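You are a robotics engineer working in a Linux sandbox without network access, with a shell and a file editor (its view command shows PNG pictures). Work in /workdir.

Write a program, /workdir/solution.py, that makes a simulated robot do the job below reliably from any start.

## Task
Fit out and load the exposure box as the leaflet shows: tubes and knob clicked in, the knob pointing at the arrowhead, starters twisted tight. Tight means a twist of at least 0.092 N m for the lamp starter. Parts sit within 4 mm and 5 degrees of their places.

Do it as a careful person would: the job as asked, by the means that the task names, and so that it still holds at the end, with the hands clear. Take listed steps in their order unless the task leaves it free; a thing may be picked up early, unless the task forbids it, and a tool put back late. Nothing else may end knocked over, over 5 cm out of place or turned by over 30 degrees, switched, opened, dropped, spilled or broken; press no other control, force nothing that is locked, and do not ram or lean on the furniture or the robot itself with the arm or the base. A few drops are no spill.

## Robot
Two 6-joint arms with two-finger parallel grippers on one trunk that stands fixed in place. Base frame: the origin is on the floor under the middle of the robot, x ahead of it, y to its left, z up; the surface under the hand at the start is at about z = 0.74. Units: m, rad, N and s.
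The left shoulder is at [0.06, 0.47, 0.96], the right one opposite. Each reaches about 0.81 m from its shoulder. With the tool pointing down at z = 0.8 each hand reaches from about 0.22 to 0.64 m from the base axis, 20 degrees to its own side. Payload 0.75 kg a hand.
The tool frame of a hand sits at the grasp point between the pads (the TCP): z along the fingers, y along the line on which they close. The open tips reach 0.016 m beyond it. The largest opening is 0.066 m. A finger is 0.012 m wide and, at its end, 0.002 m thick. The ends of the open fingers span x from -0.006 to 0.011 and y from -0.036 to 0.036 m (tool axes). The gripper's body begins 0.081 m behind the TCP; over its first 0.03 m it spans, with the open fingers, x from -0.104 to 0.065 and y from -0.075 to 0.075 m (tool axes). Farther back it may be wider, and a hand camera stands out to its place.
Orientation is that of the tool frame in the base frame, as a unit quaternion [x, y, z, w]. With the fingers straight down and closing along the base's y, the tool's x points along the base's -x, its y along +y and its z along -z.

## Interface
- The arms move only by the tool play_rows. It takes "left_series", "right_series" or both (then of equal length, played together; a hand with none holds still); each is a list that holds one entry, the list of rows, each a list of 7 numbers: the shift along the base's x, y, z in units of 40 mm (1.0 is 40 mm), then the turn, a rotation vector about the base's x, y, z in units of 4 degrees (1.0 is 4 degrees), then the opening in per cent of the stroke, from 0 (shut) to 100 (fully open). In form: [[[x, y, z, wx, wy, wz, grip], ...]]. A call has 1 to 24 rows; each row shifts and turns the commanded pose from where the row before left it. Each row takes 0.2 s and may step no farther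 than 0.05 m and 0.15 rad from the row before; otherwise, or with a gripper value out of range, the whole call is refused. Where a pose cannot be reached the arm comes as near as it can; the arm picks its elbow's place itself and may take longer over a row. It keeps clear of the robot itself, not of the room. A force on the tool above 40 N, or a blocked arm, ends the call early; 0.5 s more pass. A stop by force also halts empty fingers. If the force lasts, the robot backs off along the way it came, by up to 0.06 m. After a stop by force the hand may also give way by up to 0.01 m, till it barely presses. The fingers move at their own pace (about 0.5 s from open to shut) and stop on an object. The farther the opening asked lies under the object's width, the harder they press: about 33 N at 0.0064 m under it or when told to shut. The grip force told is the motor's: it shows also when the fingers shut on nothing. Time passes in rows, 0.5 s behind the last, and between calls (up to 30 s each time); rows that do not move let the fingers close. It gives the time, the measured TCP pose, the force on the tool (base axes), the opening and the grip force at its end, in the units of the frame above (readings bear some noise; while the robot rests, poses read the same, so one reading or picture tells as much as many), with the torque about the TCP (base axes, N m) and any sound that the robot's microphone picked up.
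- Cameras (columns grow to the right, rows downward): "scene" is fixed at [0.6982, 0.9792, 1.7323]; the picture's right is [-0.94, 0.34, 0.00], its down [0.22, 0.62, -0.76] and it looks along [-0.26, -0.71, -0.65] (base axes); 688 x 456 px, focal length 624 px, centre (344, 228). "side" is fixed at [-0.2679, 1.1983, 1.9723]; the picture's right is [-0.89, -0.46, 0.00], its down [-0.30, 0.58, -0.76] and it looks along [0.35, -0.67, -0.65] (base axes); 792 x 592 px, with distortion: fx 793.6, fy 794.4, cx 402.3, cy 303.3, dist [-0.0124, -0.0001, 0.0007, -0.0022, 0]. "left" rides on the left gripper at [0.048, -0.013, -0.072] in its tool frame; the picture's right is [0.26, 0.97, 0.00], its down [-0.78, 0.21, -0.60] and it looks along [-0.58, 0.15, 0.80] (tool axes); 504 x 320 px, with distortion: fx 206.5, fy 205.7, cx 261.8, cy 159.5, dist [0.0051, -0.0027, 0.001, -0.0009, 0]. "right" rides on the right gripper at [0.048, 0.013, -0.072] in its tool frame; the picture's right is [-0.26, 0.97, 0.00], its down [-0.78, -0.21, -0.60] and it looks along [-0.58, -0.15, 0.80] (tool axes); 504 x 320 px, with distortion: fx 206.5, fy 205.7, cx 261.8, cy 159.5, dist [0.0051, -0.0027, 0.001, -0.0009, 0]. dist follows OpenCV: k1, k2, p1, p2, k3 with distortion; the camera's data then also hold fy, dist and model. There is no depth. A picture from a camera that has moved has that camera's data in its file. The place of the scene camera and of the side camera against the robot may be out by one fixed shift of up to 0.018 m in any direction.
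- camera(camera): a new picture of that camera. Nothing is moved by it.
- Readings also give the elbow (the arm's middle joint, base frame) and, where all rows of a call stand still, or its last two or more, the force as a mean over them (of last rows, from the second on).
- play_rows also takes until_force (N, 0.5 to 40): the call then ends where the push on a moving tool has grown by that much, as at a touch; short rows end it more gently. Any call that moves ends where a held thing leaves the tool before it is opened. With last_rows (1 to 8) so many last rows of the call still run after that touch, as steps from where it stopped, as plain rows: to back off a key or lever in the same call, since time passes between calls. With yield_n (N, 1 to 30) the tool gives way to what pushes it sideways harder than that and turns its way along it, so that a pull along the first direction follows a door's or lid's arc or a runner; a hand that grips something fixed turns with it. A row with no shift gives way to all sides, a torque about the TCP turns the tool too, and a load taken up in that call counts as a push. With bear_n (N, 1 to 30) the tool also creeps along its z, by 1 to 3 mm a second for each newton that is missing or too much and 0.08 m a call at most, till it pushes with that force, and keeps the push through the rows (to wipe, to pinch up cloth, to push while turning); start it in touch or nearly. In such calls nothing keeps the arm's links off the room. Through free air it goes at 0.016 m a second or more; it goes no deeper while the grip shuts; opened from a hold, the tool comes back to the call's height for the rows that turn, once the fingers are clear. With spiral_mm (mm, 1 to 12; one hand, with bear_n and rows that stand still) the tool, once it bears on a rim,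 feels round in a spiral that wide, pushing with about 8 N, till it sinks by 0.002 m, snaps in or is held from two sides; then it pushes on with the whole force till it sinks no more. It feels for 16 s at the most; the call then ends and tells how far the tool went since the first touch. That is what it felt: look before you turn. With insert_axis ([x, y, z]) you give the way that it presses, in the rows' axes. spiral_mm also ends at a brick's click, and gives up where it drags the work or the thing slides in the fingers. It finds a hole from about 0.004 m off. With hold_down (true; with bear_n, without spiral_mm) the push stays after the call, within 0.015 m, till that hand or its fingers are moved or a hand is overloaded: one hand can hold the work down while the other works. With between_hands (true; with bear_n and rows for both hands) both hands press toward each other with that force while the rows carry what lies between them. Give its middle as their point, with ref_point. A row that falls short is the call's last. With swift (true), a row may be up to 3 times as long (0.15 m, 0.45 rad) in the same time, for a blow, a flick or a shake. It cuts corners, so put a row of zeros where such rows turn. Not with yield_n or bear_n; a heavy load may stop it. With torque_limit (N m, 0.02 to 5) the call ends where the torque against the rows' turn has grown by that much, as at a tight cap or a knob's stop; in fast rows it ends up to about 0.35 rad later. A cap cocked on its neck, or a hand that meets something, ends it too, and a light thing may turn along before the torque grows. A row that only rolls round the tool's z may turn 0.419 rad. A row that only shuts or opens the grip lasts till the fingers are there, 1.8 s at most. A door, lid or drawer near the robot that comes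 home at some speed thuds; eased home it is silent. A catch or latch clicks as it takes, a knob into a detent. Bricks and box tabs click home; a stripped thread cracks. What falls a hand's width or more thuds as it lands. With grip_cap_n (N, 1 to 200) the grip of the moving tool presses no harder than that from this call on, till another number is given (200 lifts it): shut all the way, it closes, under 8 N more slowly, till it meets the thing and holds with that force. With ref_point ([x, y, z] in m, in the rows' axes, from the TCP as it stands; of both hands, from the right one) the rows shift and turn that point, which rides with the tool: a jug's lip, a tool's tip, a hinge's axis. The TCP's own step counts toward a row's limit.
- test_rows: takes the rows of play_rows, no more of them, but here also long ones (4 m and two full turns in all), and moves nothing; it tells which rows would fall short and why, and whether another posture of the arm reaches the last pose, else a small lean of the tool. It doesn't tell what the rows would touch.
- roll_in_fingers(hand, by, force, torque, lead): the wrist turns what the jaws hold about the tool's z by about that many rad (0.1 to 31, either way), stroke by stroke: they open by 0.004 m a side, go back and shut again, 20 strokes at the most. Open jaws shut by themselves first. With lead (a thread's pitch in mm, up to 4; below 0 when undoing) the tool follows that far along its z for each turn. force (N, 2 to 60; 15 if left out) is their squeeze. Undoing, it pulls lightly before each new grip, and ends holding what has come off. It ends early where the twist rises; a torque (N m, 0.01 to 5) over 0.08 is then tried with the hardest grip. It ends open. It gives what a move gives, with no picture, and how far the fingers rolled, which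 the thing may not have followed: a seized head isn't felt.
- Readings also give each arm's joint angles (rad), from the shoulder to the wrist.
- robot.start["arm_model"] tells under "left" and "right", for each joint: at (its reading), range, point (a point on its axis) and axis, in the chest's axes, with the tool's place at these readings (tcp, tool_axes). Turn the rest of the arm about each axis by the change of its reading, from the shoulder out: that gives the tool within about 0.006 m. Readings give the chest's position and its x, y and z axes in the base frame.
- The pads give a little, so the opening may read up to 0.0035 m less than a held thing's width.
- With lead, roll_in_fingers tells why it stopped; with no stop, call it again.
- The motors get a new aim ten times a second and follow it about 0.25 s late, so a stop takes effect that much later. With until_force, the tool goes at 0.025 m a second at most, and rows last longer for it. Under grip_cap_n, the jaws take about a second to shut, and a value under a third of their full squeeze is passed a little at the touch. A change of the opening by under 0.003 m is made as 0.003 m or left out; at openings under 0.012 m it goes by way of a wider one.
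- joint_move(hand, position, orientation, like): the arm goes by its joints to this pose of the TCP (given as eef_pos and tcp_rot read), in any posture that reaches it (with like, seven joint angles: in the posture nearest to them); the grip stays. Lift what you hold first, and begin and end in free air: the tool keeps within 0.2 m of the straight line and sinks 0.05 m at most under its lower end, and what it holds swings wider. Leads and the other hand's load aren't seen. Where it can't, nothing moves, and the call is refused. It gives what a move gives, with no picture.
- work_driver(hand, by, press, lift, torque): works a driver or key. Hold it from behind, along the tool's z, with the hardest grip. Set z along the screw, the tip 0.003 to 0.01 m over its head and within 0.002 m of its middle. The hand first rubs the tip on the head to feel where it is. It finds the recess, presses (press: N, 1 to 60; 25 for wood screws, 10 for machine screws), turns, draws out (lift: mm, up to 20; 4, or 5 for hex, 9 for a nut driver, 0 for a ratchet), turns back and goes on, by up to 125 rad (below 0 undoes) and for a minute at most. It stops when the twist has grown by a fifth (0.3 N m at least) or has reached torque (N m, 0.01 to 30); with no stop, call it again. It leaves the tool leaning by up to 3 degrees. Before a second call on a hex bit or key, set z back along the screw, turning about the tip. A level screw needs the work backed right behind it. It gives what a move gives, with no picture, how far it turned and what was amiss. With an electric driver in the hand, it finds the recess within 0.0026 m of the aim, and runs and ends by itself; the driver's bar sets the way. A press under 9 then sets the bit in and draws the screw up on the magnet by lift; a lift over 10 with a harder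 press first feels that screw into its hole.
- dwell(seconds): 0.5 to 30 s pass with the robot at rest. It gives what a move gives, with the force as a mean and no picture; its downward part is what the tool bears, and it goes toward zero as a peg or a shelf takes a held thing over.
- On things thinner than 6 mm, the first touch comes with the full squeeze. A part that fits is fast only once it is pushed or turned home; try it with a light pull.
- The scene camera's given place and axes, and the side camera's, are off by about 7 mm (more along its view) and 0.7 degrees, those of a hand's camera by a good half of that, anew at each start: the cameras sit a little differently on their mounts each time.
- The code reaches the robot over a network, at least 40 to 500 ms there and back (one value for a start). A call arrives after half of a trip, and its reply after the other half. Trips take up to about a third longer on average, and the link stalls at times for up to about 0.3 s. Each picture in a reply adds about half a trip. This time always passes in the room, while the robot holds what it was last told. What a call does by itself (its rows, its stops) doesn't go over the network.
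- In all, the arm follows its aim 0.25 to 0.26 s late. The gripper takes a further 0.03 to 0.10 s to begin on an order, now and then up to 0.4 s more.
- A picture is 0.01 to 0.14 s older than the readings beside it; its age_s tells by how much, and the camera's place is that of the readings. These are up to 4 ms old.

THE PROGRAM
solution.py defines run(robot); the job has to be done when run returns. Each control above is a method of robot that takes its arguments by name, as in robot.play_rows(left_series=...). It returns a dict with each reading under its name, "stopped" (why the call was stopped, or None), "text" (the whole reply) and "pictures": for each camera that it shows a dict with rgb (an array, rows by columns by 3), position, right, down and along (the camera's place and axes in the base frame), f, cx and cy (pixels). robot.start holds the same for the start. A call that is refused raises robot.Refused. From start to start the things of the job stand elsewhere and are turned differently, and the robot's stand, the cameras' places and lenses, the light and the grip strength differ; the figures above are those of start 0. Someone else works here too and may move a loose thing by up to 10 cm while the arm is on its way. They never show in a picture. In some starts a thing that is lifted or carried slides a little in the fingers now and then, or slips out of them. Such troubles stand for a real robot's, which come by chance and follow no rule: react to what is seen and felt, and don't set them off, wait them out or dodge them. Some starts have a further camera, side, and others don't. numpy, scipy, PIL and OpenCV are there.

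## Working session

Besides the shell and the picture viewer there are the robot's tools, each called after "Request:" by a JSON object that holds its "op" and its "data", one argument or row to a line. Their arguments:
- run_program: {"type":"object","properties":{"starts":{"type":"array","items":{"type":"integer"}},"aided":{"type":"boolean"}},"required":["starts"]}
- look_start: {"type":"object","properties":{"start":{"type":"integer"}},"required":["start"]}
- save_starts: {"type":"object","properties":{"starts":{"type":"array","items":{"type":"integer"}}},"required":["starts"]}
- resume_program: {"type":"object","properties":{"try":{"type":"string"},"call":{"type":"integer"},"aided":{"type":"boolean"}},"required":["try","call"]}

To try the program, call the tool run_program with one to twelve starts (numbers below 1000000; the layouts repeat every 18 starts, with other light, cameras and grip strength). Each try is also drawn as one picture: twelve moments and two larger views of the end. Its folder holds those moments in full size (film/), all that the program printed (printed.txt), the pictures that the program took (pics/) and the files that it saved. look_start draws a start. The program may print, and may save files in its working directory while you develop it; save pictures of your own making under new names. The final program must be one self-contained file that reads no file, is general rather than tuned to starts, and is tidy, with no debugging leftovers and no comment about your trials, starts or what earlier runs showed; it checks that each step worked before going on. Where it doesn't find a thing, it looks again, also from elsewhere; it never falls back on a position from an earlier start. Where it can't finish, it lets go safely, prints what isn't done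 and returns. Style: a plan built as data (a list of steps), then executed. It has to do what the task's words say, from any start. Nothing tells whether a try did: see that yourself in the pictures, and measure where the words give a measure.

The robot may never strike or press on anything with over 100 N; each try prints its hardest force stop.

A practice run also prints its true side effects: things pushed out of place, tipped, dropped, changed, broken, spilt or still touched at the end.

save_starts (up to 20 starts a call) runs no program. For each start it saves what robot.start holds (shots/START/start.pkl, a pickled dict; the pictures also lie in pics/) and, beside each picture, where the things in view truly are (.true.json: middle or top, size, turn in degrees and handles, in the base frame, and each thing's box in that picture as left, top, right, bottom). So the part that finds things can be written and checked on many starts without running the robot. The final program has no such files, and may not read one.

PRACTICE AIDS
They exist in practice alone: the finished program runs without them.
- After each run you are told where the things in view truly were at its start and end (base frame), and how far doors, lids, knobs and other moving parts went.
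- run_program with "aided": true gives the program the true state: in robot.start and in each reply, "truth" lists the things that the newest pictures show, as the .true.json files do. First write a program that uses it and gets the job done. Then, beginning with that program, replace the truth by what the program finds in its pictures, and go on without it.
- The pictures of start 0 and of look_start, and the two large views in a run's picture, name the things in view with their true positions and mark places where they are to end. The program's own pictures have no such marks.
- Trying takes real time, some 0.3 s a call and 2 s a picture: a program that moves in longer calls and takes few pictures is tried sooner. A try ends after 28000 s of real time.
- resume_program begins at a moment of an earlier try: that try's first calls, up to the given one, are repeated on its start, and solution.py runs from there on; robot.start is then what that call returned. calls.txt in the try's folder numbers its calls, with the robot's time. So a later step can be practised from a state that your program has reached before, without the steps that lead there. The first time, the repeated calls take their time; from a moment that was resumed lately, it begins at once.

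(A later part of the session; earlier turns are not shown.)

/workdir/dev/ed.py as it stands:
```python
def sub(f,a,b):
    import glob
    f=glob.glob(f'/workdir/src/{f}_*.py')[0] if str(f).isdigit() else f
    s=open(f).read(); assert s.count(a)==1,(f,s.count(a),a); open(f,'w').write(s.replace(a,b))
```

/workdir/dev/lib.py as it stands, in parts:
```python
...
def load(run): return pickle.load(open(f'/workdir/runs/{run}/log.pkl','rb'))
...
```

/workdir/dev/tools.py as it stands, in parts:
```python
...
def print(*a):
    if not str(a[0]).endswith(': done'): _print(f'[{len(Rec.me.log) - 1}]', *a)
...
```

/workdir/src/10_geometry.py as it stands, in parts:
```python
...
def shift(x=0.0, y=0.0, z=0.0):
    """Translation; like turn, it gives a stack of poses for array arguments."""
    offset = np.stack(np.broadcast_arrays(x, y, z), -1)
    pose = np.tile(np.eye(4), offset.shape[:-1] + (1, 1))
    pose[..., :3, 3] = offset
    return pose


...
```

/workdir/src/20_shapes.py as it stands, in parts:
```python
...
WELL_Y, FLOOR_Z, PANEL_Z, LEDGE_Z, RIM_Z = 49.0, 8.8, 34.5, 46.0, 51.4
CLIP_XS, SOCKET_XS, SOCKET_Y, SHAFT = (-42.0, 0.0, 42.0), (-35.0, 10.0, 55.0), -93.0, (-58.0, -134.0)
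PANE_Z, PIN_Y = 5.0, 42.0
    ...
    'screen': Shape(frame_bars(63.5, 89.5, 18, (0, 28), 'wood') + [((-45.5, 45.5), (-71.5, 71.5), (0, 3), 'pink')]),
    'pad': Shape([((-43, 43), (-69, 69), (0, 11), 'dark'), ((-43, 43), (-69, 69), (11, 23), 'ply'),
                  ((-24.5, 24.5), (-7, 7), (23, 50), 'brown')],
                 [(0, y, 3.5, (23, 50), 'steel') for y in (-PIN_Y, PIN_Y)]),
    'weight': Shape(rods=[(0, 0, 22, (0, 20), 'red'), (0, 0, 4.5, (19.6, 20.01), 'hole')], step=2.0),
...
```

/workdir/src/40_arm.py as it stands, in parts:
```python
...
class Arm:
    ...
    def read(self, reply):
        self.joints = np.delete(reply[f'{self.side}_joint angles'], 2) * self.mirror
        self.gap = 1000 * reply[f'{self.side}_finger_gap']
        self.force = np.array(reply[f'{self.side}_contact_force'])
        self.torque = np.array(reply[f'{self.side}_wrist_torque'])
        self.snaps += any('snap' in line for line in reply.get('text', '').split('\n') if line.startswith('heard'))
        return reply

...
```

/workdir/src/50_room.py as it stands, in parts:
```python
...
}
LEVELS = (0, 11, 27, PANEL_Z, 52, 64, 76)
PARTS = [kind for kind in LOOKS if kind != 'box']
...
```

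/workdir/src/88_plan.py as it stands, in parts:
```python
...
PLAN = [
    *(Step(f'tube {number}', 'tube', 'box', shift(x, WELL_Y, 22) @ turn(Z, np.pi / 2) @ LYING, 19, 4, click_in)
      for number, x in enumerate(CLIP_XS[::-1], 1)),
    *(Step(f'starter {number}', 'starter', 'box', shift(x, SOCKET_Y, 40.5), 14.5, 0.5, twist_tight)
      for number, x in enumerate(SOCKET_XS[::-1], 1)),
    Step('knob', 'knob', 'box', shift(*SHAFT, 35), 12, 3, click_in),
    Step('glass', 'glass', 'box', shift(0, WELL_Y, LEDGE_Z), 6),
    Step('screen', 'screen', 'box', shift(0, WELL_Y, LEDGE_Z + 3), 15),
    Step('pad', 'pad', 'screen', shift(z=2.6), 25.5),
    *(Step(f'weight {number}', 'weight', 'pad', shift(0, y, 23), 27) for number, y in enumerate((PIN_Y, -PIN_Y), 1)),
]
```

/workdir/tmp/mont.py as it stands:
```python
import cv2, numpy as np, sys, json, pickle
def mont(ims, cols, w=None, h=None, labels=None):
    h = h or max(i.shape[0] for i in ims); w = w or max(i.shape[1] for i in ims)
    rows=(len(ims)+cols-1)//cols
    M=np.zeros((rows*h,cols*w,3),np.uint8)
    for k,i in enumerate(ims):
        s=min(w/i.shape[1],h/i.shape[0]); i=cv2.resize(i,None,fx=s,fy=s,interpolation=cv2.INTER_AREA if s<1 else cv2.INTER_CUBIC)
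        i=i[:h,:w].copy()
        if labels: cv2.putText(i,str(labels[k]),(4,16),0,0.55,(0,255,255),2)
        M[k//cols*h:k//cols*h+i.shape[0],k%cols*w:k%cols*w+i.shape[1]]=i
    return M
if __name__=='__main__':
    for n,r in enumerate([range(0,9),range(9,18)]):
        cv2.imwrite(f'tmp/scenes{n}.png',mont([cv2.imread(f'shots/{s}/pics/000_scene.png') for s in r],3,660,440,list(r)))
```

```bash
cd /workdir; cat dev/tools.py dev/all.py dev/lib.py dev/pv.py dev/tr.py dev/ed.py build.sh; cat tmp/t14.py; ls runs tmp
```

```text
# development only
import pickle as _pk, time as _time, sys as _sys, traceback as _tb
np.set_printoptions(precision=0, suppress=True, linewidth=200, legacy="1.25")
def _callers():
    f, out = _sys._getframe(2), []
    while f:
        if f.f_code.co_name not in ('g', 'call', '<lambda>', '<module>'): out.append(f.f_code.co_name)
        if f.f_code.co_name == 'run': break
        f = f.f_back
    return out[::-1]
class Rec:
    def __init__(s, robot):
        s._r = robot; s.start = robot.start; s.Refused = robot.Refused; s.step = 'survey'; s.room = None
        s.log = [('start', {}, s._strip(robot.start), {})]; s.time = 0; s.first = 0; Rec.me = s
    def _strip(s, r):
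        r = dict(r)
        if r.get('pictures'): r['pictures'] = {c: {k: v for k, v in p.items() if k != 'rgb'} for c, p in r['pictures'].items()}
        return r
    def __getattr__(s, name):
        f = getattr(s._r, name)
        def call(**kw):
            r = f(**kw); s.log.append((name, kw, s._strip(r), dict(step=s.step, stack=_callers(), cpu=_time.process_time()))); s.time = r.get('time_s', s.time); return r
        return call
    def tag(s, **kw): s.log[-1][3].update(kw)
    def note(s, *a): s.log[-1][3].setdefault('notes', []).append(' '.join(map(str, a)))
    def save(s): _pk.dump(s.log, open('log.pkl', 'wb'))
def _wrap(cls, name, after):
    f = getattr(cls, name)
    def g(s, *a, **k):
        r = f(s, *a, **k); after(s, r, *a, **k); return r
    setattr(cls, name, g)
def _after(name, after):
    f = globals()[name]
    def g(*a, **k):
        r = f(*a, **k); after(r, *a, **k); return r
    globals()[name] = g
def _things(room): return room and [(t.kind, t.pose, t.fitted) for t in room.things]
_wrap(Arm, 'view', lambda s, v: s.robot.tag(side=s.side, joints=s.joints, gap=s.gap, pose=v.pose, mount=s.mount, zero=s.zero, base=s.base, cast=v.cast, held=s.held and (s.held.kind, s.held.pose), things=_things(s.robot.room)))
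_wrap(Arm, 'command', lambda s, r, aims, **k: s.robot.tag(side=s.side, joints=s.joints, aim=s.aim, aims=np.array(aims), pose=s.pose(), held=s.held and (s.held.kind, s.held.pose)))
_wrap(Arm, 'drive', lambda s, r, path, push=NO_PUSH, **k: s.robot.tag(path=np.array(path), push=push, goal=s.pose(path[-1])))
_wrap(Room, '__init__', lambda s, r: setattr(Rec.me, 'room', s))
_wrap(Room, 'update', lambda s, r, *a, **k: Rec.me.tag(things_after=_things(s)))
_wrap(Setback, '__init__', lambda s, r, text: Rec.me.note('SETBACK', text))
_after('look_in_hand', lambda v, arm: Rec.me.tag(held_after=arm.held.pose))
_after('as_seen', lambda M, view, room, arm, base: Rec.me.tag(as_seen=M))
_after('misfit', lambda r, *a: Rec.me.note('misfit', np.round(r[0], 1), np.round(r[1] / DEG, 1)))
_after('next_leg', lambda l, arms, room, thing, *a: Rec.me.note('leg', l and (l.arm.side, GRASPS[thing.kind].index(l.grasp), l.grasp.width, round(angle_between(l.tool[:3, Z], -UP) / DEG), place(thing.pose), place(l.end), l.last)))
def true_pose(t):
    c = np.array(t['centre']) * 1000 - [0, 0, 740]; a = t['yaw'] * DEG; n = t['name']
    kind = next(k for k in ('box', 'leaflet', 'rest', 'tube', 'starter', 'knob', 'glass', 'screen', 'pad', 'weight', '') if k in n)
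    if kind == 'tube' or kind == 'starter' and 60 < t['tilt'] < 120: return kind, shift(*c) @ turn(Z, a) @ LYING
    if kind == 'starter': return kind, shift(*c) @ turn(Y, t['tilt'] * DEG)
    if kind == 'leaflet': return kind, shift(c[0], c[1], 0) @ turn(Z, a + 90 * DEG) @ shift(x=-96.5) @ turn(Y, 36 * DEG)
    return kind, shift(c[0], c[1], c[2] - 500 * t['size'][2]) @ turn(Z, a + 90 * DEG)
def extra(r):
    return [l for l in r['text'].split('\n') if l and not l.startswith(('left_', 'right_', 'time_s', 'chest', 'left joints', 'right joints'))]
def checkpoint(robot, name, arms, room):
    n = len(robot.log) - 1 + robot.first
    _pk.dump((n, [{k: (v.__dict__ if isinstance(v, (Thing, Grasp)) else v) for k, v in a.__dict__.items() if k != 'robot'} for a in arms], {k: ([t.__dict__ for t in v] if k == 'things' else v) for k, v in room.__dict__.items()}), open(f'ck_{n}_{name.replace(" ", "")}.pkl', 'wb'))
    return n
def restore(robot, path):
    robot.first, As, R = _pk.load(open(path, 'rb')); arms = []
    for d in As:
        a = Arm.__new__(Arm); a.__dict__.update(d); a.robot = robot; a.held = a.held and Thing(**a.held); a.grasp = a.grasp and Grasp(**a.grasp); arms.append(a)
    room = Room(); room.__dict__.update(R); room.things = [Thing(**t) for t in room.things]
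    return arms, room
_persist, _run = persist, run
def persist(arms, room, step):
    Rec.me.step = step.name; checkpoint(Rec.me, step.name, arms, room); Rec.me.tag(box=room.box.pose); Rec.me.save()
    return _persist(arms, room, step)
_print = print
def print(*a):
    if not str(a[0]).endswith(': done'): _print(f'[{len(Rec.me.log) - 1}]', *a)
def run(robot):
    robot = Rec(robot)
    try: globals().get('main', _run)(robot)
    finally: robot.save(); _print('time', robot.time, 'cpu', round(_time.process_time()), 'calls', len(robot.log))
# whole program, logged
"""loads the sources as one namespace, for offline work"""
import glob as _g, pickle, json, os, time, sys
sys.path.insert(0,'/workdir/tmp')
for _f in sorted(_g.glob('/workdir/src/[1-8]*.py')): exec(compile(open(_f).read(),_f,'exec'))
from mont import mont
np.set_printoptions(precision=2,suppress=True,linewidth=200)
def load(run): return pickle.load(open(f'/workdir/runs/{run}/log.pkl','rb'))
_maps={}
def picture(run,log,i,cam):
    if run not in _maps:
        m={}
        for c in('left','right','scene','side'):
            files=sorted(_g.glob(f'/workdir/runs/{run}/pics/*_{c}.png'),key=lambda f:int(os.path.basename(f).split('_')[0]))
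            idx=[k for k,e in enumerate(log) if c in (e[2].get('pictures') or {})]
            m.update({(k,c):f for k,f in zip(idx[::-1],files[::-1])})
        _maps[run]=m
    return dict(log[i][2]['pictures'][cam],rgb=cv2.imread(_maps[run][i,cam])[:,:,::-1].copy())
def draw(v,items=(),k=2,mask=False,gamma=0.75):
    im=255*(np.clip(v.rgb[:,:,::-1],0,255)/255)**gamma
    if mask: im[...,2]+=60*(1-v.free)
    im=cv2.resize(np.clip(im,0,255).astype(np.uint8),None,fx=k,fy=k,interpolation=cv2.INTER_CUBIC)
    for kind,M in items:
        for p in (visible_edges(v,SHAPES[kind],M,())[1]+0.5)*k-0.5: cv2.circle(im,(int(p[0]*16),int(p[1]*16)),12,(0,0,255),-1,cv2.LINE_AA,4)
    return im
def show(ims,cols,w,h,labels=None): cv2.imwrite('/workdir/tmp/a.png',mont(ims,cols,w,h,labels) if labels else mont(ims,cols,w,h))
def told(p):
    M=shift(*(np.array(p['position'])*1000-[0,0,740])); M[:3,:3]=Rotation.from_matrix(np.array([p['right'],p['down'],p['along']]).T).as_matrix(); return M
def tcp(r,s):
    M=shift(*(np.array(r[s+'_eef_pos'])*1000-[0,0,740])); M[:3,:3]=Rotation.from_quat(r[s+'_tcp_rot']).as_matrix(); return M
def plot(D,w=420,h=280,title='',dots=False,x=None):
    D=np.asarray(D,float).reshape(len(D),-1); im=np.full((h,w,3),255,np.uint8); lo,hi=min(D.min(),0),max(D.max(),0)+1e-9
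    x=np.arange(len(D)) if x is None else np.asarray(x,float); xs=35+(x-x.min())/max(np.ptp(x),1e-9)*(w-45); fy=lambda y:h-12-(y-lo)/(hi-lo)*(h-30)
    st=10**np.floor(np.log10((hi-lo)/2)); st*=2 if (hi-lo)/st>10 else 1
    for y in np.arange(np.ceil(lo/st)*st,hi,st): cv2.line(im,(30,int(fy(y))),(w,int(fy(y))),(215,215,215) if abs(y)>1e-9 else (0,0,0)); cv2.putText(im,f'{y:g}'[:5],(0,int(fy(y))+4),0,.38,(0,0,0))
    for c,d in zip([(0,0,220),(0,160,0),(220,0,0),(0,170,220),(200,0,200),(120,120,120)],D.T):
        P=np.c_[xs,fy(d)].astype(np.int32)
        if dots:
            for p in P: cv2.circle(im,tuple(p),2,c,-1)
        else: cv2.polylines(im,[P],False,c,1,cv2.LINE_AA)
    cv2.putText(im,f'{title} x:{x.min():.3g}..{x.max():.3g}',(40,12),0,.45,(0,0,0)); return im
exec(open('/workdir/dev/tools.py').read().split('def true_pose')[1].split('def extra')[0].join(['def true_pose','']))
_casts={}
def cast_of(run,log,side):
    if (run,side) not in _casts:
        c=[View(picture(run,log,i,side),np.eye(4)).table_cast() for i in [i for i,e in enumerate(log) if e[0]=='camera' and e[1]['camera']==side][:10]]
        _casts[run,side]=np.median([x for x in c if x is not None],0)
    return _casts[run,side]
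def views(run,whats,log=None):
    """(view, tags, true things in the estimated world) with the final calibration"""
    log=log or load(run); cal={t['side']:t['cal'] for _,_,_,t in log if 'cal' in t}
    tb=[true_pose(t)[1] for e in log for t in e[2].get('truth',[]) if 'box' in t['name']][0]; W=views.W=cal["right"][3]@inverse(tb)
    for i,(n,kw,r,t) in enumerate(log):
        if n=='camera' and t.get('what') in whats:
            zero,base,mount=cal[t['side']][:3]; v=View(picture(run,log,i,t['side']),base@forward(t['joints']+zero)@mount,cast_of(run,log,t['side']))
            for side,part in product((-1,1),(np.vstack([FINGER_TIP,FINGER_WAIST,FINGER_ROOT]),KNUCKLE)): v.cover(transform(inverse(mount),on_finger(part,t['gap'],side)))
            T=[true_pose(x) for x in r['truth']]
            yield v,t,[Thing(k,W@M) for k,M in T if k in SHAPES]
def crop(v,items,k=3,pad=12):
    uv=np.vstack([v.project(transform(M,SHAPES[kd].points)) for kd,M in items]); lo=np.clip(uv.min(0)-pad,0,v.size-8).astype(int)*k; hi=np.clip(uv.max(0)+pad,8,v.size).astype(int)*k
    return draw(v,items,k)[lo[1]:hi[1],lo[0]:hi[0]]
RUNS8=[f'008_start{n}' for n in(0,2,3,6,10,15)]
def layout(k):
    """arms and a room from the truth of a saved start"""
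    class R: start=pickle.load(open(f'/workdir/shots/{k}/start.pkl','rb'))
    T={}
    for f in _g.glob(f'/workdir/shots/{k}/pics/*.true.json'):
        for t in json.load(open(f))['things']: T[t['name'],tuple(np.round(t['centre'],2))]=t
    room=Room(); room.things+=[Thing(*true_pose(t)) for t in T.values() if true_pose(t)[0] in SHAPES]
    room.box.fitted=True; room.bare=5.*((GRID[...,0]>room.box.pose[0,3]-200)&(abs(GRID[...,1])<650))
    for t in T.values():
        if "rest" in t["name"]: room.covered=9.*(abs(transform(inverse(true_pose(t)[1]),GRID)[...,:2])<52).all(-1)
    return [Arm(R,'left'),Arm(R,'right')],room
def shots_of(run,whats,log=None):
    """(index, view as the program had it, tags, true things in the estimated world)"""
    log=log or load(run); cal={t['side']:t['cal'] for _,_,_,t in log if 'cal' in t}
    tb=[true_pose(t)[1] for e in log for t in e[2].get('truth',[]) if 'box' in t['name']][0]; W=views.W=cal["right"][3]@inverse(tb)
    for i,(n,kw,r,t) in enumerate(log):
        if n=='camera' and t.get('what') in whats:
            v=View(picture(run,log,i,t['side']),t['pose'],cast_of(run,log,t['side']))
            for side,part in product((-1,1),(np.vstack([FINGER_TIP,FINGER_WAIST,FINGER_ROOT]),KNUCKLE)): v.cover(transform(inverse(t['mount']),on_finger(part,t['gap'],side)))
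            yield i,v,t,[Thing(k,W@M) for k,M in map(true_pose,r['truth']) if k in SHAPES]

def view_at(run,log,i):
    """the picture of call i as the program had it"""
    t=log[i][3]; v=View(picture(run,log,i,t['side']),t['pose'],t['cast']); v.joints=t['joints']
    for side,part in product((-1,1),(np.vstack([FINGER_TIP,FINGER_WAIST,FINGER_ROOT]),KNUCKLE)): v.cover(transform(inverse(t['mount']),on_finger(part,t['gap'],side)))
    return v
def world(log):
    """true -> estimated world"""
    return [t['box'] for *_,t in log if 'box' in t][0]@inverse([true_pose(t)[1] for e in log for t in e[2].get('truth',[]) if 'box' in t['name']][0])
"""pictures: python dev/pv.py [-r] RUN:i,j,k ...   (-r: raw, no overlay)"""
exec(open('/workdir/dev/lib.py').read())
ims=[];lab=[]; raw='-r' in sys.argv
for a in sys.argv[1:]:
    if ':' not in a: continue
    run,idx=a.split(':'); log=load(run)
    for i in map(int,idx.split(',')):
        t=log[i][3]; v=view_at(run,log,i); it=[]
        if t['held']: it=[(t['held'][0],t['pose']@inverse(t['mount'])@t.get('held_after',t['held'][1]))]
        it+=[(k,M) for k,M,f in t.get('things_after',t['things']) if k not in('stand','leaflet') and not(t['held'] and not f)]
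        ims.append(draw(v,[] if raw else it,2)); lab.append(f"{run} {i} {t['stack'][-2]}")
n=len(ims); cols=1 if n==1 else 2 if n<=6 else 3; w={1:1008,2:756,3:504}[cols]
show(ims,cols,w,w*320//504,lab)
"""trace: python dev/tr.py RUN [first last | step]"""
exec(open('/workdir/dev/lib.py').read())
np.set_printoptions(precision=1)
run=sys.argv[1]; log=load(run) if run!='mock' else pickle.load(open('/workdir/tmp/log.pkl','rb'))
a=sys.argv[2:]
tb=[true_pose(t)[1] for e in log for t in e[2].get('truth',[]) if 'box' in t['name']]; eb=[t['box'] for *_,t in log if 'box' in t]
W=eb[0]@inverse(tb[0]) if tb and eb else None
def V(v,d=1): return '('+','.join(f'{x:.{d}f}' for x in v)+')'
if not a:
    last=None
    for i,(n,kw,r,t) in enumerate(log):
        if t.get('step')!=last: last=t.get('step'); print(f"\n{i} t={r.get('time_s',0):.0f} cpu={t.get('cpu',0):.0f} {last}:",end=' ')
        for x in t.get('notes',[]): print(f'[{i}]',x,end=' ')
        if r.get('stopped'): print(f'[{i}] STOP',r['stopped'][:40],end=' ')
    print(); sys.exit()
for i,(n,kw,r,t) in enumerate(log):
    if not (int(a[0])<=i<=int(a[1]) if a[0].isdigit() else t.get('step','').replace(' ','')==a[0]): continue
    st='>'.join(x for x in t.get('stack',[])[-4:] if x not in('command','drive','run','persist','carry_out','view')); s=t.get('side')
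    o=f'{i} {s and s[0]} {st}'
    if n=='play_rows' and 'pose' not in t: continue
    if n=='play_rows':
        o+=' '+V(place(t['pose']))
        if 'goal' in t: o+=' err'+V(place(t['pose'])-place(t['goal']))
        if np.any(t.get('push',0)): o+=f" push{-t['push'][2]:.0f}"
        if 'travel' not in st: o+=' F'+V(r[s+'_contact_force'],0)+f" g{1000*r[s+'_finger_gap']:.1f}"
        if 'twist' in st: o+=f" Tz{r[s+'_wrist_torque'][2]:.2f} j6 {t['joints'][5]/DEG:.0f}"
        if t['held'] and 'travel' not in st: o+=' held'+V(place(t['pose']@t['held'][1]))
        o+=' '.join(' '+l[:90] for l in r['text'].split('\n') if l.startswith('heard') or 'reach' in l)+(' STOP '+r['stopped'][:60] if r.get('stopped') else '')
    elif n=='camera':
        if 'as_seen' in t: o+=' seen'+V(place(t['as_seen']@t['pose']@inverse(t['mount']))-place(t['pose']@inverse(t['mount'])))
        if 'held_after' in t:
            d=difference(t['held_after'],t['held'][1]); o+=' inhand'+V(d[:3])+V(d[3:]/DEG)
            if W is not None:
                P=t['pose']@inverse(t['mount'])@t['held_after']; T=[W@M for k,M in map(true_pose,r['truth']) if k==t['held'][0]]
                if T: M=min(T,key=lambda M:norm(place(M)-place(P))); o+=' est-true'+V(place(P)-place(M))+' tilt%.1f'%min(x['tilt'] if true_pose(x)[0]==t['held'][0] and norm(place(W@true_pose(x)[1])-place(M))<.1 else 999 for x in r['truth'])
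    print(o,*[x.replace('array','').replace('np.True_','T').replace('np.False_','F') for x in t.get('notes',[])])
def sub(f,a,b):
    import glob
    f=glob.glob(f'/workdir/src/{f}_*.py')[0] if str(f).isdigit() else f
    s=open(f).read(); assert s.count(a)==1,(f,s.count(a),a); open(f,'w').write(s.replace(a,b))
#!/bin/bash
# build.sh [dev files]  -> solution.py ; without an argument the final program
cd /workdir
files=$(ls src/[1-9]*.py); if [ -n "$1" ]; then files="$files dev/tools.py $*"; fi
python - $files <<'P'
import sys
open('solution.py','w').write('\n\n\n'.join(open(f).read().strip('\n') for f in sys.argv[1:])+'\n')
P
python -c "import ast;ast.parse(open('/workdir/solution.py').read())" && wc -l solution.py
exec(open('/workdir/dev/lib.py').read())
from multiprocessing import Pool
def job(run):
    log=load(run); out=[run]; t0=time.time()
    T=dict(true_pose(t) for e in log for t in e[2].get('truth',[]))
    class R: start=log[0][2]
    arms=[Arm(R,'left'),Arm(R,'right')]; A={a.side:a for a in arms}; room=Room(); V=[]; test=[]
    for i,v,t,_ in shots_of(run,('first','box','survey','pad','knob','starter','tube'),log):
        a=A[t['side']]; a.mount=t['mount']; v.joints=t['joints']; v.pose=a.pose(v.joints)@a.mount
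        if t['what'] in('first','box','survey'):
            V.append((a,v))
            if not room.all('box'): room.things.append(Thing('box',find_box(v),True))
            sight_box(arms,a,room,v)
            if len(V)==3:
                P=find_leaflet(reposed(V),room.box); d=difference(P,room.box.pose@inverse(T['box'])@T['leaflet']) if P is not None else np.full(6,np.nan); out.append(f'  leaflet {d[:2]} {d[5]/DEG:.1f}')
        if t['what'] not in('first','box'): test.append((a,v,log[i][2]['truth']))
    W=room.box.pose@inverse(T['box'])
    P=find_leaflet(reposed(V),room.box); d=difference(P,W@T['leaflet']); out[-1]+=f' final {d[:2]} {d[5]/DEG:.1f} sightings {[len(a.sightings) for a in arms]} {time.time()-t0:.0f}s'
    E={'left':[],'right':[]}
    for a,v,tr in test:
        v.pose=a.pose(v.joints)@a.mount
        for k,M in map(true_pose,tr):
            if k in('weight','pad','screen','knob') and norm(place(W@M)-place(v.pose))<380:
                M=W@M
                if agreement(v,SHAPES[k],M)[1]<.95: continue
                P=best_match(v,SHAPES[k],[M],14,15)[1]; P,s=fit(v,SHAPES[k],P,(8,8,6 if k in('pad','screen') else .01,.01,.01,.1)); E[a.side].append(difference(P,M)[:3])
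    for s in E: out.append(f'  {s} rms {np.sqrt(np.mean(np.square(E[s]),0))} max {np.abs(E[s]).max(0)} n={len(E[s])}' if E[s] else '')
    room.things.append(Thing('leaflet',W@T['leaflet'],True)); t0=time.time()
    for v in reposed(V)[::-1]: room.update(v)
    tr=[Thing(k,W@M) for k,M in map(true_pose,log[0][2]['truth']) if k in PARTS]; e=[]
    for x in room.loose():
        c=[y for y in tr if y.kind==x.kind]; y=min(c,key=lambda y:norm(y.middle-x.middle)) if c else x
        e.append(f'{x.kind[:2]}{norm(y.middle-x.middle):.0f}'+(f'/{abs(difference(x.pose,y.pose)[5])/DEG:.0f}' if x.kind in('glass','knob') else ''))
    out.append(f'  {time.time()-t0:.0f}s missing {room.missing()} '+' '.join(e))
    return '\n'.join(out)
print(*Pool(2).map(job,RUNS8),sep='\n')
runs:
002_start1
003_start1
004_start1
005_start1
006_start0
006_start11
006_start13
006_start8
007_start0
007_start6
008_start0
008_start10
008_start15
008_start2
008_start3
008_start6
009_start2
010_start11
010_start2
011_start2
012_start0
012_start1
013_start1
014_start0
014_start3
014_start8
015_start3
016_start3
017_start0
017_start3
017_start8

tmp:
a.png
b.png
ba.pkl
ba.py
ck_106_tube3.pkl
ck_123_starter1.pkl
ck_178_starter2.pkl
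ck_291_starter3.pkl
ck_74_tube1.pkl
ck_90_tube2.pkl
ck_cal.pkl
ck_in.pkl
ck_knob.pkl
ck_starter.pkl
ck_tube.pkl
colours.pkl
det.pkl
err.py
fing.py
log.pkl
mont.py
mounts.pkl
o1
o2
parts.py
scenes0.png
scenes1.png
stiff.py
t.py
t1.py
t10.py
t11.py
t12.py
t13.py
t14.py
t15.py
t16.py
t17.py
t18.py
t19.py
t2.py
t20.py
t21.py
t22.py
t3.py
t4.py
t5.py
t6.py
t7.py
t8.py
t9.py
v1.py
v2.py
v3.py
```

```bash
cd /workdir; python - <<'E'
exec(open('dev/ed.py').read())
sub(88,"LYING, 19, 4, click_in)","LYING, 17, 1.5, click_in)")
sub(88,"40.5), 14.5, 0.5, twist_tight)","40.5), 12, 0.5, twist_tight)")
sub(88,"shift(*SHAFT, 35), 12, 3, click_in)","shift(*SHAFT, 34.8), 10, 1.5, click_in)")
sub(88,"shift(0, WELL_Y, LEDGE_Z), 6)","shift(0, WELL_Y, LEDGE_Z), 5.5)")
sub(88,"LEDGE_Z + 3), 15)","LEDGE_Z + PANE_Z), 13)")
sub(88,"shift(z=2.6), 25.5)","shift(z=2), 26)")
sub(88,"shift(0, y, 23), 27)","shift(0, y, 21), 29)")
sub(50,"LEVELS = (0, 11, 27, PANEL_Z, 52, 64, 76)","LEVELS = (0, FLOOR_Z, 25, PANEL_Z, 51, 64, 74)")
sub(20,"""((-43, 43), (-69, 69), (11, 23), 'ply'),
                  ((-24.5, 24.5), (-7, 7), (23, 50), 'brown')],
                 [(0, y, 3.5, (23, 50), 'steel') for y in (-PIN_Y, PIN_Y)]),""","""((-43, 43), (-69, 69), (11, 21), 'ply'),
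                  ((-24.5, 24.5), (-7, 7), (21, 50), 'brown')],
                 [(0, y, 3.5, (21, 50), 'steel') for y in (-PIN_Y, PIN_Y)]),""")
E
cat start0/pics/000_scene.true.json 2>/dev/null | head -5; ls start0/pics shots/0/pics; python - <<'E'
import json
d=json.load(open('/workdir/shots/0/pics/000_scene.true.json'))
print(d.keys())
for t in d['things']: print({k:v for k,v in t.items() if k not in('box',)})
E
```

```text
shots/0/pics:
000_left.json
000_left.png
000_left.true.json
000_right.json
000_right.png
000_right.true.json
000_scene.json
000_scene.png
000_scene.true.json
000_side.json
000_side.png
000_side.true.json

start0/pics:
000_left.json
000_left.png
000_right.json
000_right.png
000_scene.json
000_scene.png
000_side.json
000_side.png
dict_keys(['time_s', 'things'])
{'name': 'framed glass', 'centre': [0.557, 0.316, 0.749], 'size': [0.208, 0.156, 0.018], 'yaw': -170.0, 'tilt': 0, 'foot_top_z': [0.74, 0.758]}
{'name': 'pink coated screen', 'centre': [0.288, 0.374, 0.754], 'size': [0.179, 0.127, 0.028], 'yaw': 105.0, 'tilt': 0, 'foot_top_z': [0.74, 0.768]}
{'name': 'pressure pad', 'centre': [0.236, -0.295, 0.765], 'size': [0.138, 0.086, 0.05], 'yaw': -94.0, 'tilt': 0, 'foot_top_z': [0.74, 0.79]}
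{'name': 'red ring weight', 'centre': [0.486, -0.538, 0.75], 'size': [0.044, 0.044, 0.02], 'yaw': -110.0, 'tilt': 0, 'foot_top_z': [0.74, 0.76]}
{'name': 'red ring weight', 'centre': [0.26, -0.443, 0.75], 'size': [0.044, 0.044, 0.02], 'yaw': -105.0, 'tilt': 0, 'foot_top_z': [0.74, 0.76]}
{'name': 'lamp tube', 'centre': [0.445, -0.353, 0.753], 'size': [0.136, 0.016, 0.016], 'yaw': -111.0, 'tilt': 8, 'foot_top_z': [0.744, 0.762]}
{'name': 'lamp starter', 'centre': [0.312, -0.279, 0.75], 'size': [0.021, 0.021, 0.036], 'yaw': 87.0, 'tilt': 90, 'foot_top_z': [0.74, 0.761]}
{'name': 'lamp tube', 'centre': [0.478, -0.366, 0.753], 'size': [0.136, 0.016, 0.016], 'yaw': -111.0, 'tilt': 7, 'foot_top_z': [0.744, 0.762]}
{'name': 'lamp starter', 'centre': [0.353, -0.256, 0.758], 'size': [0.021, 0.021, 0.036], 'yaw': -60.0, 'tilt': 0, 'foot_top_z': [0.74, 0.776]}
{'name': 'lamp tube', 'centre': [0.61, -0.427, 0.748], 'size': [0.136, 0.016, 0.016], 'yaw': 88.0, 'tilt': 0, 'foot_top_z': [0.74, 0.756]}
{'name': 'lamp starter', 'centre': [0.374, -0.394, 0.75], 'size': [0.021, 0.021, 0.036], 'yaw': -162.0, 'tilt': 90, 'foot_top_z': [0.74, 0.761]}
{'name': 'timer knob', 'centre': [0.355, -0.517, 0.748], 'size': [0.03, 0.03, 0.017], 'yaw': 97.0, 'tilt': 0, 'foot_top_z': [0.74, 0.757]}
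{'name': 'exposure box', 'centre': [0.385, -0.049, 0.767], 'size': [0.318, 0.168, 0.054], 'yaw': -90.0, 'tilt': 0, 'foot_top_z': [0.74, 0.794]}
{'name': 'tube rest', 'centre': [0.479, -0.366, 0.746], 'size': [0.1, 0.103, 0.012], 'yaw': -111.0, 'tilt': 0, 'foot_top_z': [0.74, 0.752]}
{'name': 'exposure leaflet', 'centre': [0.631, -0.058, 0.873], 'size': [0.42, 0.193, 0.265], 'yaw': -92.0, 'tilt': 0, 'foot_top_z': [0.74, 1.005]}
```

View /workdir/start0/pics/000_scene.png

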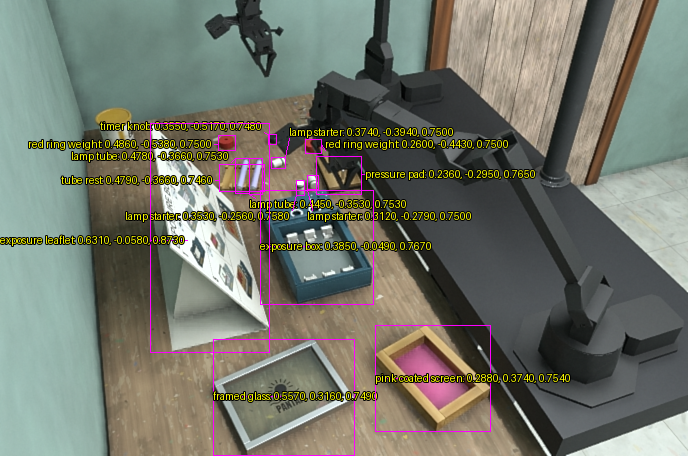

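```bash
cd /workdir; ls runs/004_start1/pics runs/003_start1/pics; python - <<'E'
import sys,glob,cv2
sys.path.insert(0,'tmp')
from mont import mont
fs=sorted(glob.glob('runs/004_start1/pics/*.png'))
fs=[f for f in fs if 'left' in f or 'right' in f]
cv2.imwrite('tmp/a.png',mont([cv2.imread(f) for f in fs],4,378,240,[f.split('/')[-1] for f in fs]))
E
```

```text
runs/003_start1/pics:
000_left.json
000_left.png
000_right.json
000_right.png
000_scene.json
000_scene.png
000_side.json
000_side.png
002_right.json
002_right.png
006_right.json
006_right.png
008_right.json
008_right.png
011_right.json
011_right.png
013_right.json
013_right.png
015_right.json
015_right.png
018_right.json
018_right.png
020_right.json
020_right.png
022_right.json
022_right.png
025_right.json
025_right.png
027_right.json
027_right.png
030_right.json
030_right.png
032_right.json
032_right.png

runs/004_start1/pics:
000_left.json
000_left.png
000_right.json
000_right.png
000_scene.json
000_scene.png
000_side.json
000_side.png
006_right.json
006_right.png
009_right.json
009_right.png
011_right.json
011_right.png
013_right.json
013_right.png
016_right.json
016_right.png
025_left.json
025_left.png
028_left.json
028_left.png
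030_left.json
030_left.png
032_left.json
032_left.png
035_left.json
035_left.png
037_left.json
037_left.png
```

View /workdir/tmp/a.png

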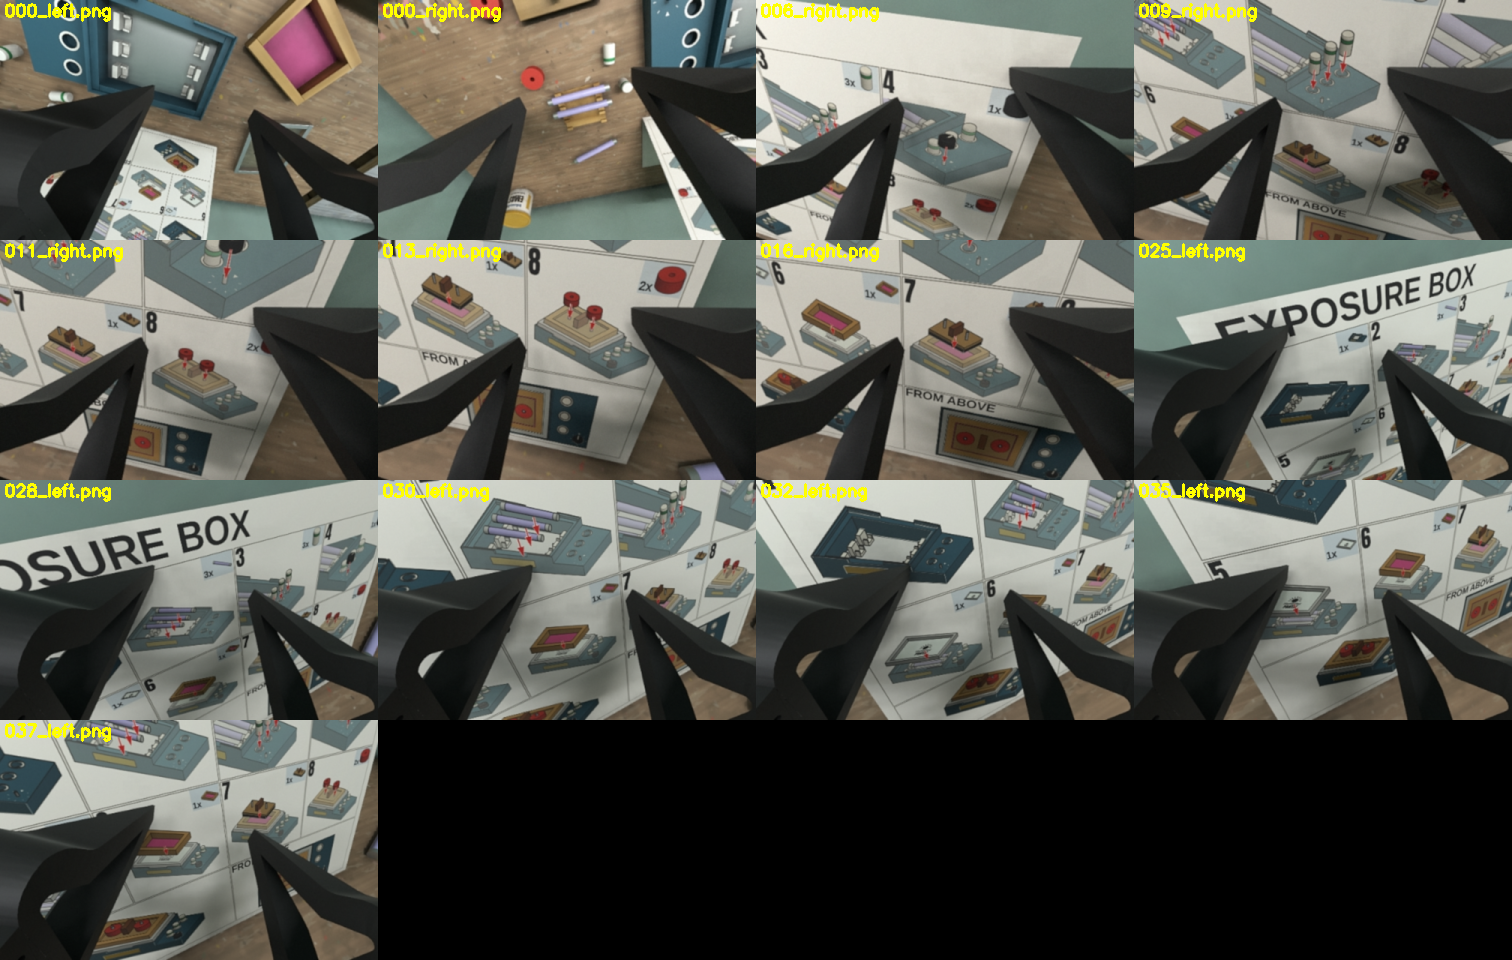

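```bash
cd /workdir; python - <<'E'
import cv2,numpy as np
a=cv2.imread('runs/004_start1/pics/032_left.png')[185:285,150:330]
b=cv2.imread('runs/004_start1/pics/035_left.png')[120:220,150:330]
a=np.hstack([cv2.resize(x,None,fx=4.2,fy=4.2,interpolation=cv2.INTER_LANCZOS4) for x in (a,b)])
a=np.clip(a.astype(float)*1.5,0,255).astype(np.uint8)
cv2.imwrite('tmp/a.png',a)
E
ls runs/017_start3 runs/017_start3/film | head -50
```

```text
runs/017_start3:
calls.txt
ck_108_tube2.pkl
ck_142_tube3.pkl
ck_179_starter1.pkl
ck_211_starter2.pkl
ck_265_starter3.pkl
ck_309_knob.pkl
ck_329_glass.pkl
ck_347_screen.pkl
ck_369_pad.pkl
ck_407_weight1.pkl
ck_429_weight2.pkl
ck_74_tube1.pkl
film
film.png
log.pkl
pics
printed.txt
solution.py

runs/017_start3/film:
00_0s.png
01_27s.png
02_66s.png
03_98s.png
04_125s.png
05_193s.png
06_242s.png
07_339s.png
08_426s.png
09_533s.png
10_733s.png
11_796s.png
```

View /workdir/tmp/a.png

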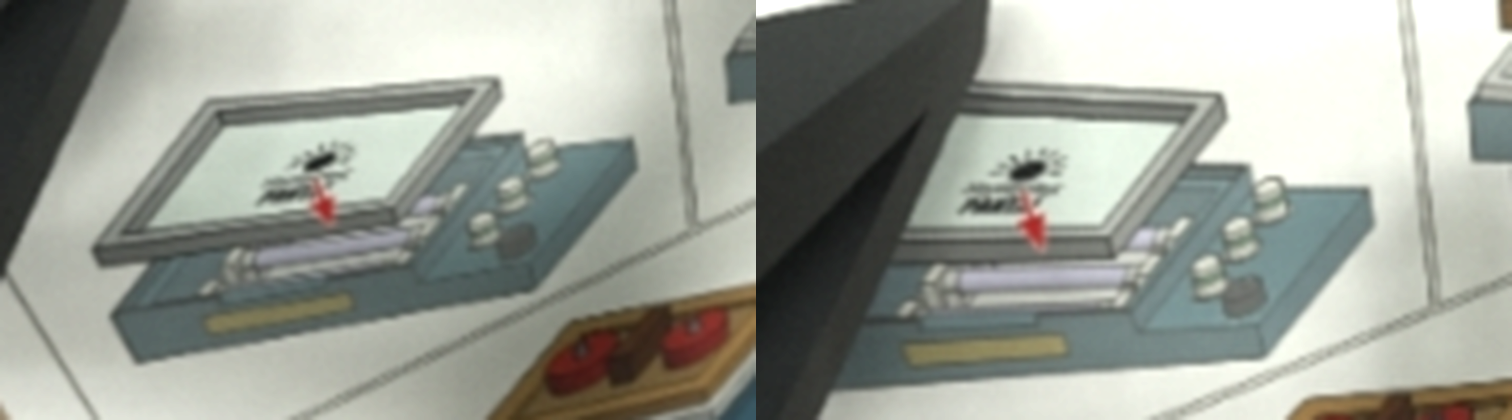

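```bash
cd /workdir; for r in 0 3 8; do python dev/tr.py 017_start$r glass | grep -v "travel" | head -14| cut -c1-170; echo; done; python dev/tr.py 017_start3 screen | head -8| cut -c1-170;  python dev/tr.py 017_start3 pad | head -8| cut -c1-170
```

```text
356 l fetch
357 l close_on>glide (559.2,379.9,39.4) err(-0.9,-0.7,-0.7) F(3,-1,4) g25.0
358 l close_on>glide (563.9,379.8,24.7) err(3.8,-0.8,8.6) F(-14,2,14) g25.0 SETBACK the fingers met something at the glass
359 l recover>grip (564.5,381.1,24.2) F(-16,4,12) g34.8
360 l recover>glide (564.3,381.3,62.3) err(-0.2,0.2,-1.9) F(-0,0,-7) g35.0 leg ('left', 14, 10, 0, ([569., 308.,  -5.]), ([379.,  -3.,  48.]), True)
363 l fetch
364 l close_on>glide (558.6,380.0,42.4) err(4.3,0.4,2.3) F(-14,3,2) g25.0
365 l settle>glide (555.2,380.6,42.4) err(0.9,1.0,2.2) F(-9,2,2) g25.0
366 l settle>nudge (553.2,380.0,41.4) err(-1.0,0.4,-1.0) F(3,-1,-0) g25.0
367 l close_on>glide (553.8,379.8,23.8) err(-0.4,0.2,7.7) F(-5,2,17) g24.5 SETBACK the fingers met something at the glass
368 l recover>grip (554.6,381.0,23.8) F(-5,2,17) g34.0
369 l recover>glide (552.7,381.2,61.2) err(-1.9,0.2,-2.7) F(-2,1,-7) g34.5 leg ('left', 21, 10, 0, ([569., 308.,  -5.]), ([379.,  -3.,  48.]), True)
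372 l fetch
373 l close_on>glide (562.9,380.6,41.2) err(2.8,0.0,1.1) F(-13,4,3) g24.5

332 l fetch
333 l close_on>glide (575.7,443.8,45.0) err(-0.7,-0.8,-1.1) F(-2,1,3) g25.5
334 l close_on>glide (579.1,444.6,23.5) err(2.8,-0.1,1.4) F(-13,0,4) g25.5
335 l fetch>close_on>grip (580.3,444.9,24.0) F(-7,1,6) g11.5
336 l close_on>glide (578.3,444.9,40.5) err(-1.9,0.1,-8.5) F(1,0,-11) g11.5 held(648.2,425.6,15.7)
339 l lower_into>glide (505.6,99.1,82.2) err(-0.4,-0.1,-0.7) F(1,-1,0) g11.5 held(432.6,102.6,59.1)
340 l lower_into>look_in_hand seen(-0.6,-0.7,0.8) inhand(-0.7,0.4,-2.6)(-0.4,1.2,-0.3) est-true(-0.9,-0.8,5.8) tilt1.0
341 l settle>nudge (505.7,99.3,81.1) err(0.1,0.6,-1.2) F(-3,3,-6) g11.5 held(433.1,102.4,60.8)
342 l lower_into>glide (504.5,99.2,70.2) err(-0.5,-0.0,0.7) F(14,-12,7) g11.5 held(431.9,102.3,50.3)
343 l lower_into>glide (505.4,98.5,70.0) err(0.3,-0.7,2.9) F(9,-7,9) g11.5 held(432.8,101.5,49.7)
344 l let_go>glide (505.1,98.3,71.1) err(-0.3,-0.2,1.2) F(12,-10,-2) g11.5 held(432.5,101.2,51.0)
345 l let_go>grip (505.8,99.7,70.2) F(17,-15,0) g17.8 held(433.3,102.5,49.8)
346 l let_go>glide (506.3,98.9,124.4) err(0.4,-0.7,4.2) F(-0,0,-6) g17.5
347 l misfit seen(-0.4,0.1,0.1) misfit 0.5 1.5 leg ('left', 0, 18, 0, ([423., 397.,   1.]), ([433., 103.,  51.]), True)

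361 l fetch
362 l close_on>glide (486.4,455.9,45.8) err(-1.8,1.8,-0.1) F(2,-1,4) g25.5
363 l settle>nudge (488.1,454.0,45.8) err(-0.1,-0.2,-0.0) F(-1,0,-1) g25.5
364 l close_on>glide (490.5,453.6,23.7) err(2.2,-0.5,1.8) F(-10,1,8) g25.2
365 l fetch>close_on>grip (491.5,453.6,23.9) F(-10,2,8) g11.5
366 l close_on>glide (491.9,453.0,43.7) err(0.5,-0.6,-5.2) F(3,-1,-10) g11.5 held(551.8,411.4,20.2)
368 l lower_into>glide (306.6,97.8,81.7) err(-0.9,2.8,-1.3) F(1,-2,-0) g11.5 held(379.6,99.6,58.7)
369 l lower_into>look_in_hand seen(-0.0,0.2,0.4) inhand(0.3,-0.1,-2.3)(1.0,1.8,-0.6) est-true(0.9,-0.5,4.1) tilt1.0
370 l settle>glide (305.9,97.0,76.1) err(-1.4,0.7,-2.7) F(7,-12,-6) g11.5 held(379.0,97.6,56.2)
371 l settle>glide (307.8,96.8,77.7) err(0.5,0.5,-1.1) F(4,-10,-8) g11.5 held(381.0,96.9,58.0)
372 l lower_into>glide (307.7,95.5,70.7) err(0.4,-0.8,1.9) F(0,-1,3) g11.5 held(381.0,95.7,51.9)
373 l lower_into>glide (308.4,95.5,70.3) err(1.1,-0.9,4.0) F(-2,2,2) g11.5 held(381.7,95.7,51.3)
374 l let_go>glide (309.0,94.9,70.3) err(0.6,-0.6,0.0) F(5,-6,-3) g11.5 held(382.3,95.2,51.5)
375 l let_go>grip (309.1,94.7,70.3) F(2,-2,-3) g17.8 held(382.5,94.5,51.6)

349 l fetch>travel (478.1,409.8,83.9) err(2.1,0.8,-0.6)
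350 l fetch
351 l close_on>glide (478.5,409.8,60.4) err(1.9,0.1,0.8) F(-9,2,4) g32.5
352 l settle>nudge (476.1,409.3,60.4) err(-0.6,-0.5,0.0) F(4,-2,-3) g32.5
353 l close_on>glide (475.9,409.7,35.9) err(-0.8,0.0,0.3) F(2,0,4) g32.5
354 l fetch>close_on>grip (475.1,409.8,34.6) F(3,0,7) g17.5
355 l close_on>glide (474.2,409.5,58.0) err(-0.9,-0.3,-1.6) F(-0,-0,-8) g17.1 held(420.7,397.2,26.5)
357 l lower_into>travel (377.0,97.9,122.1) err(-1.5,-1.0,2.1)
370 l make_way>travel (311.1,475.5,315.0) err(-4.0,3.3,-0.2)
371 r fetch>travel (308.4,-217.7,88.4) err(1.5,-0.8,-3.2)
372 r fetch
373 r close_on>glide (308.1,-216.8,66.5) err(0.2,0.6,-0.1) F(2,0,4) g31.8
374 r close_on>glide (307.2,-217.6,42.0) err(-0.7,-0.3,-0.6) F(1,2,5) g31.8
375 r fetch>close_on>grip (307.3,-217.5,42.0) F(0,0,7) g15.4
376 r close_on>glide (306.8,-216.7,66.8) err(-0.5,0.7,-0.2) F(-2,-2,-8) g15.4 held(304.1,-215.5,24.4)
377 r set_down>travel (261.1,7.2,75.6) err(-1.4,2.2,3.1)
```

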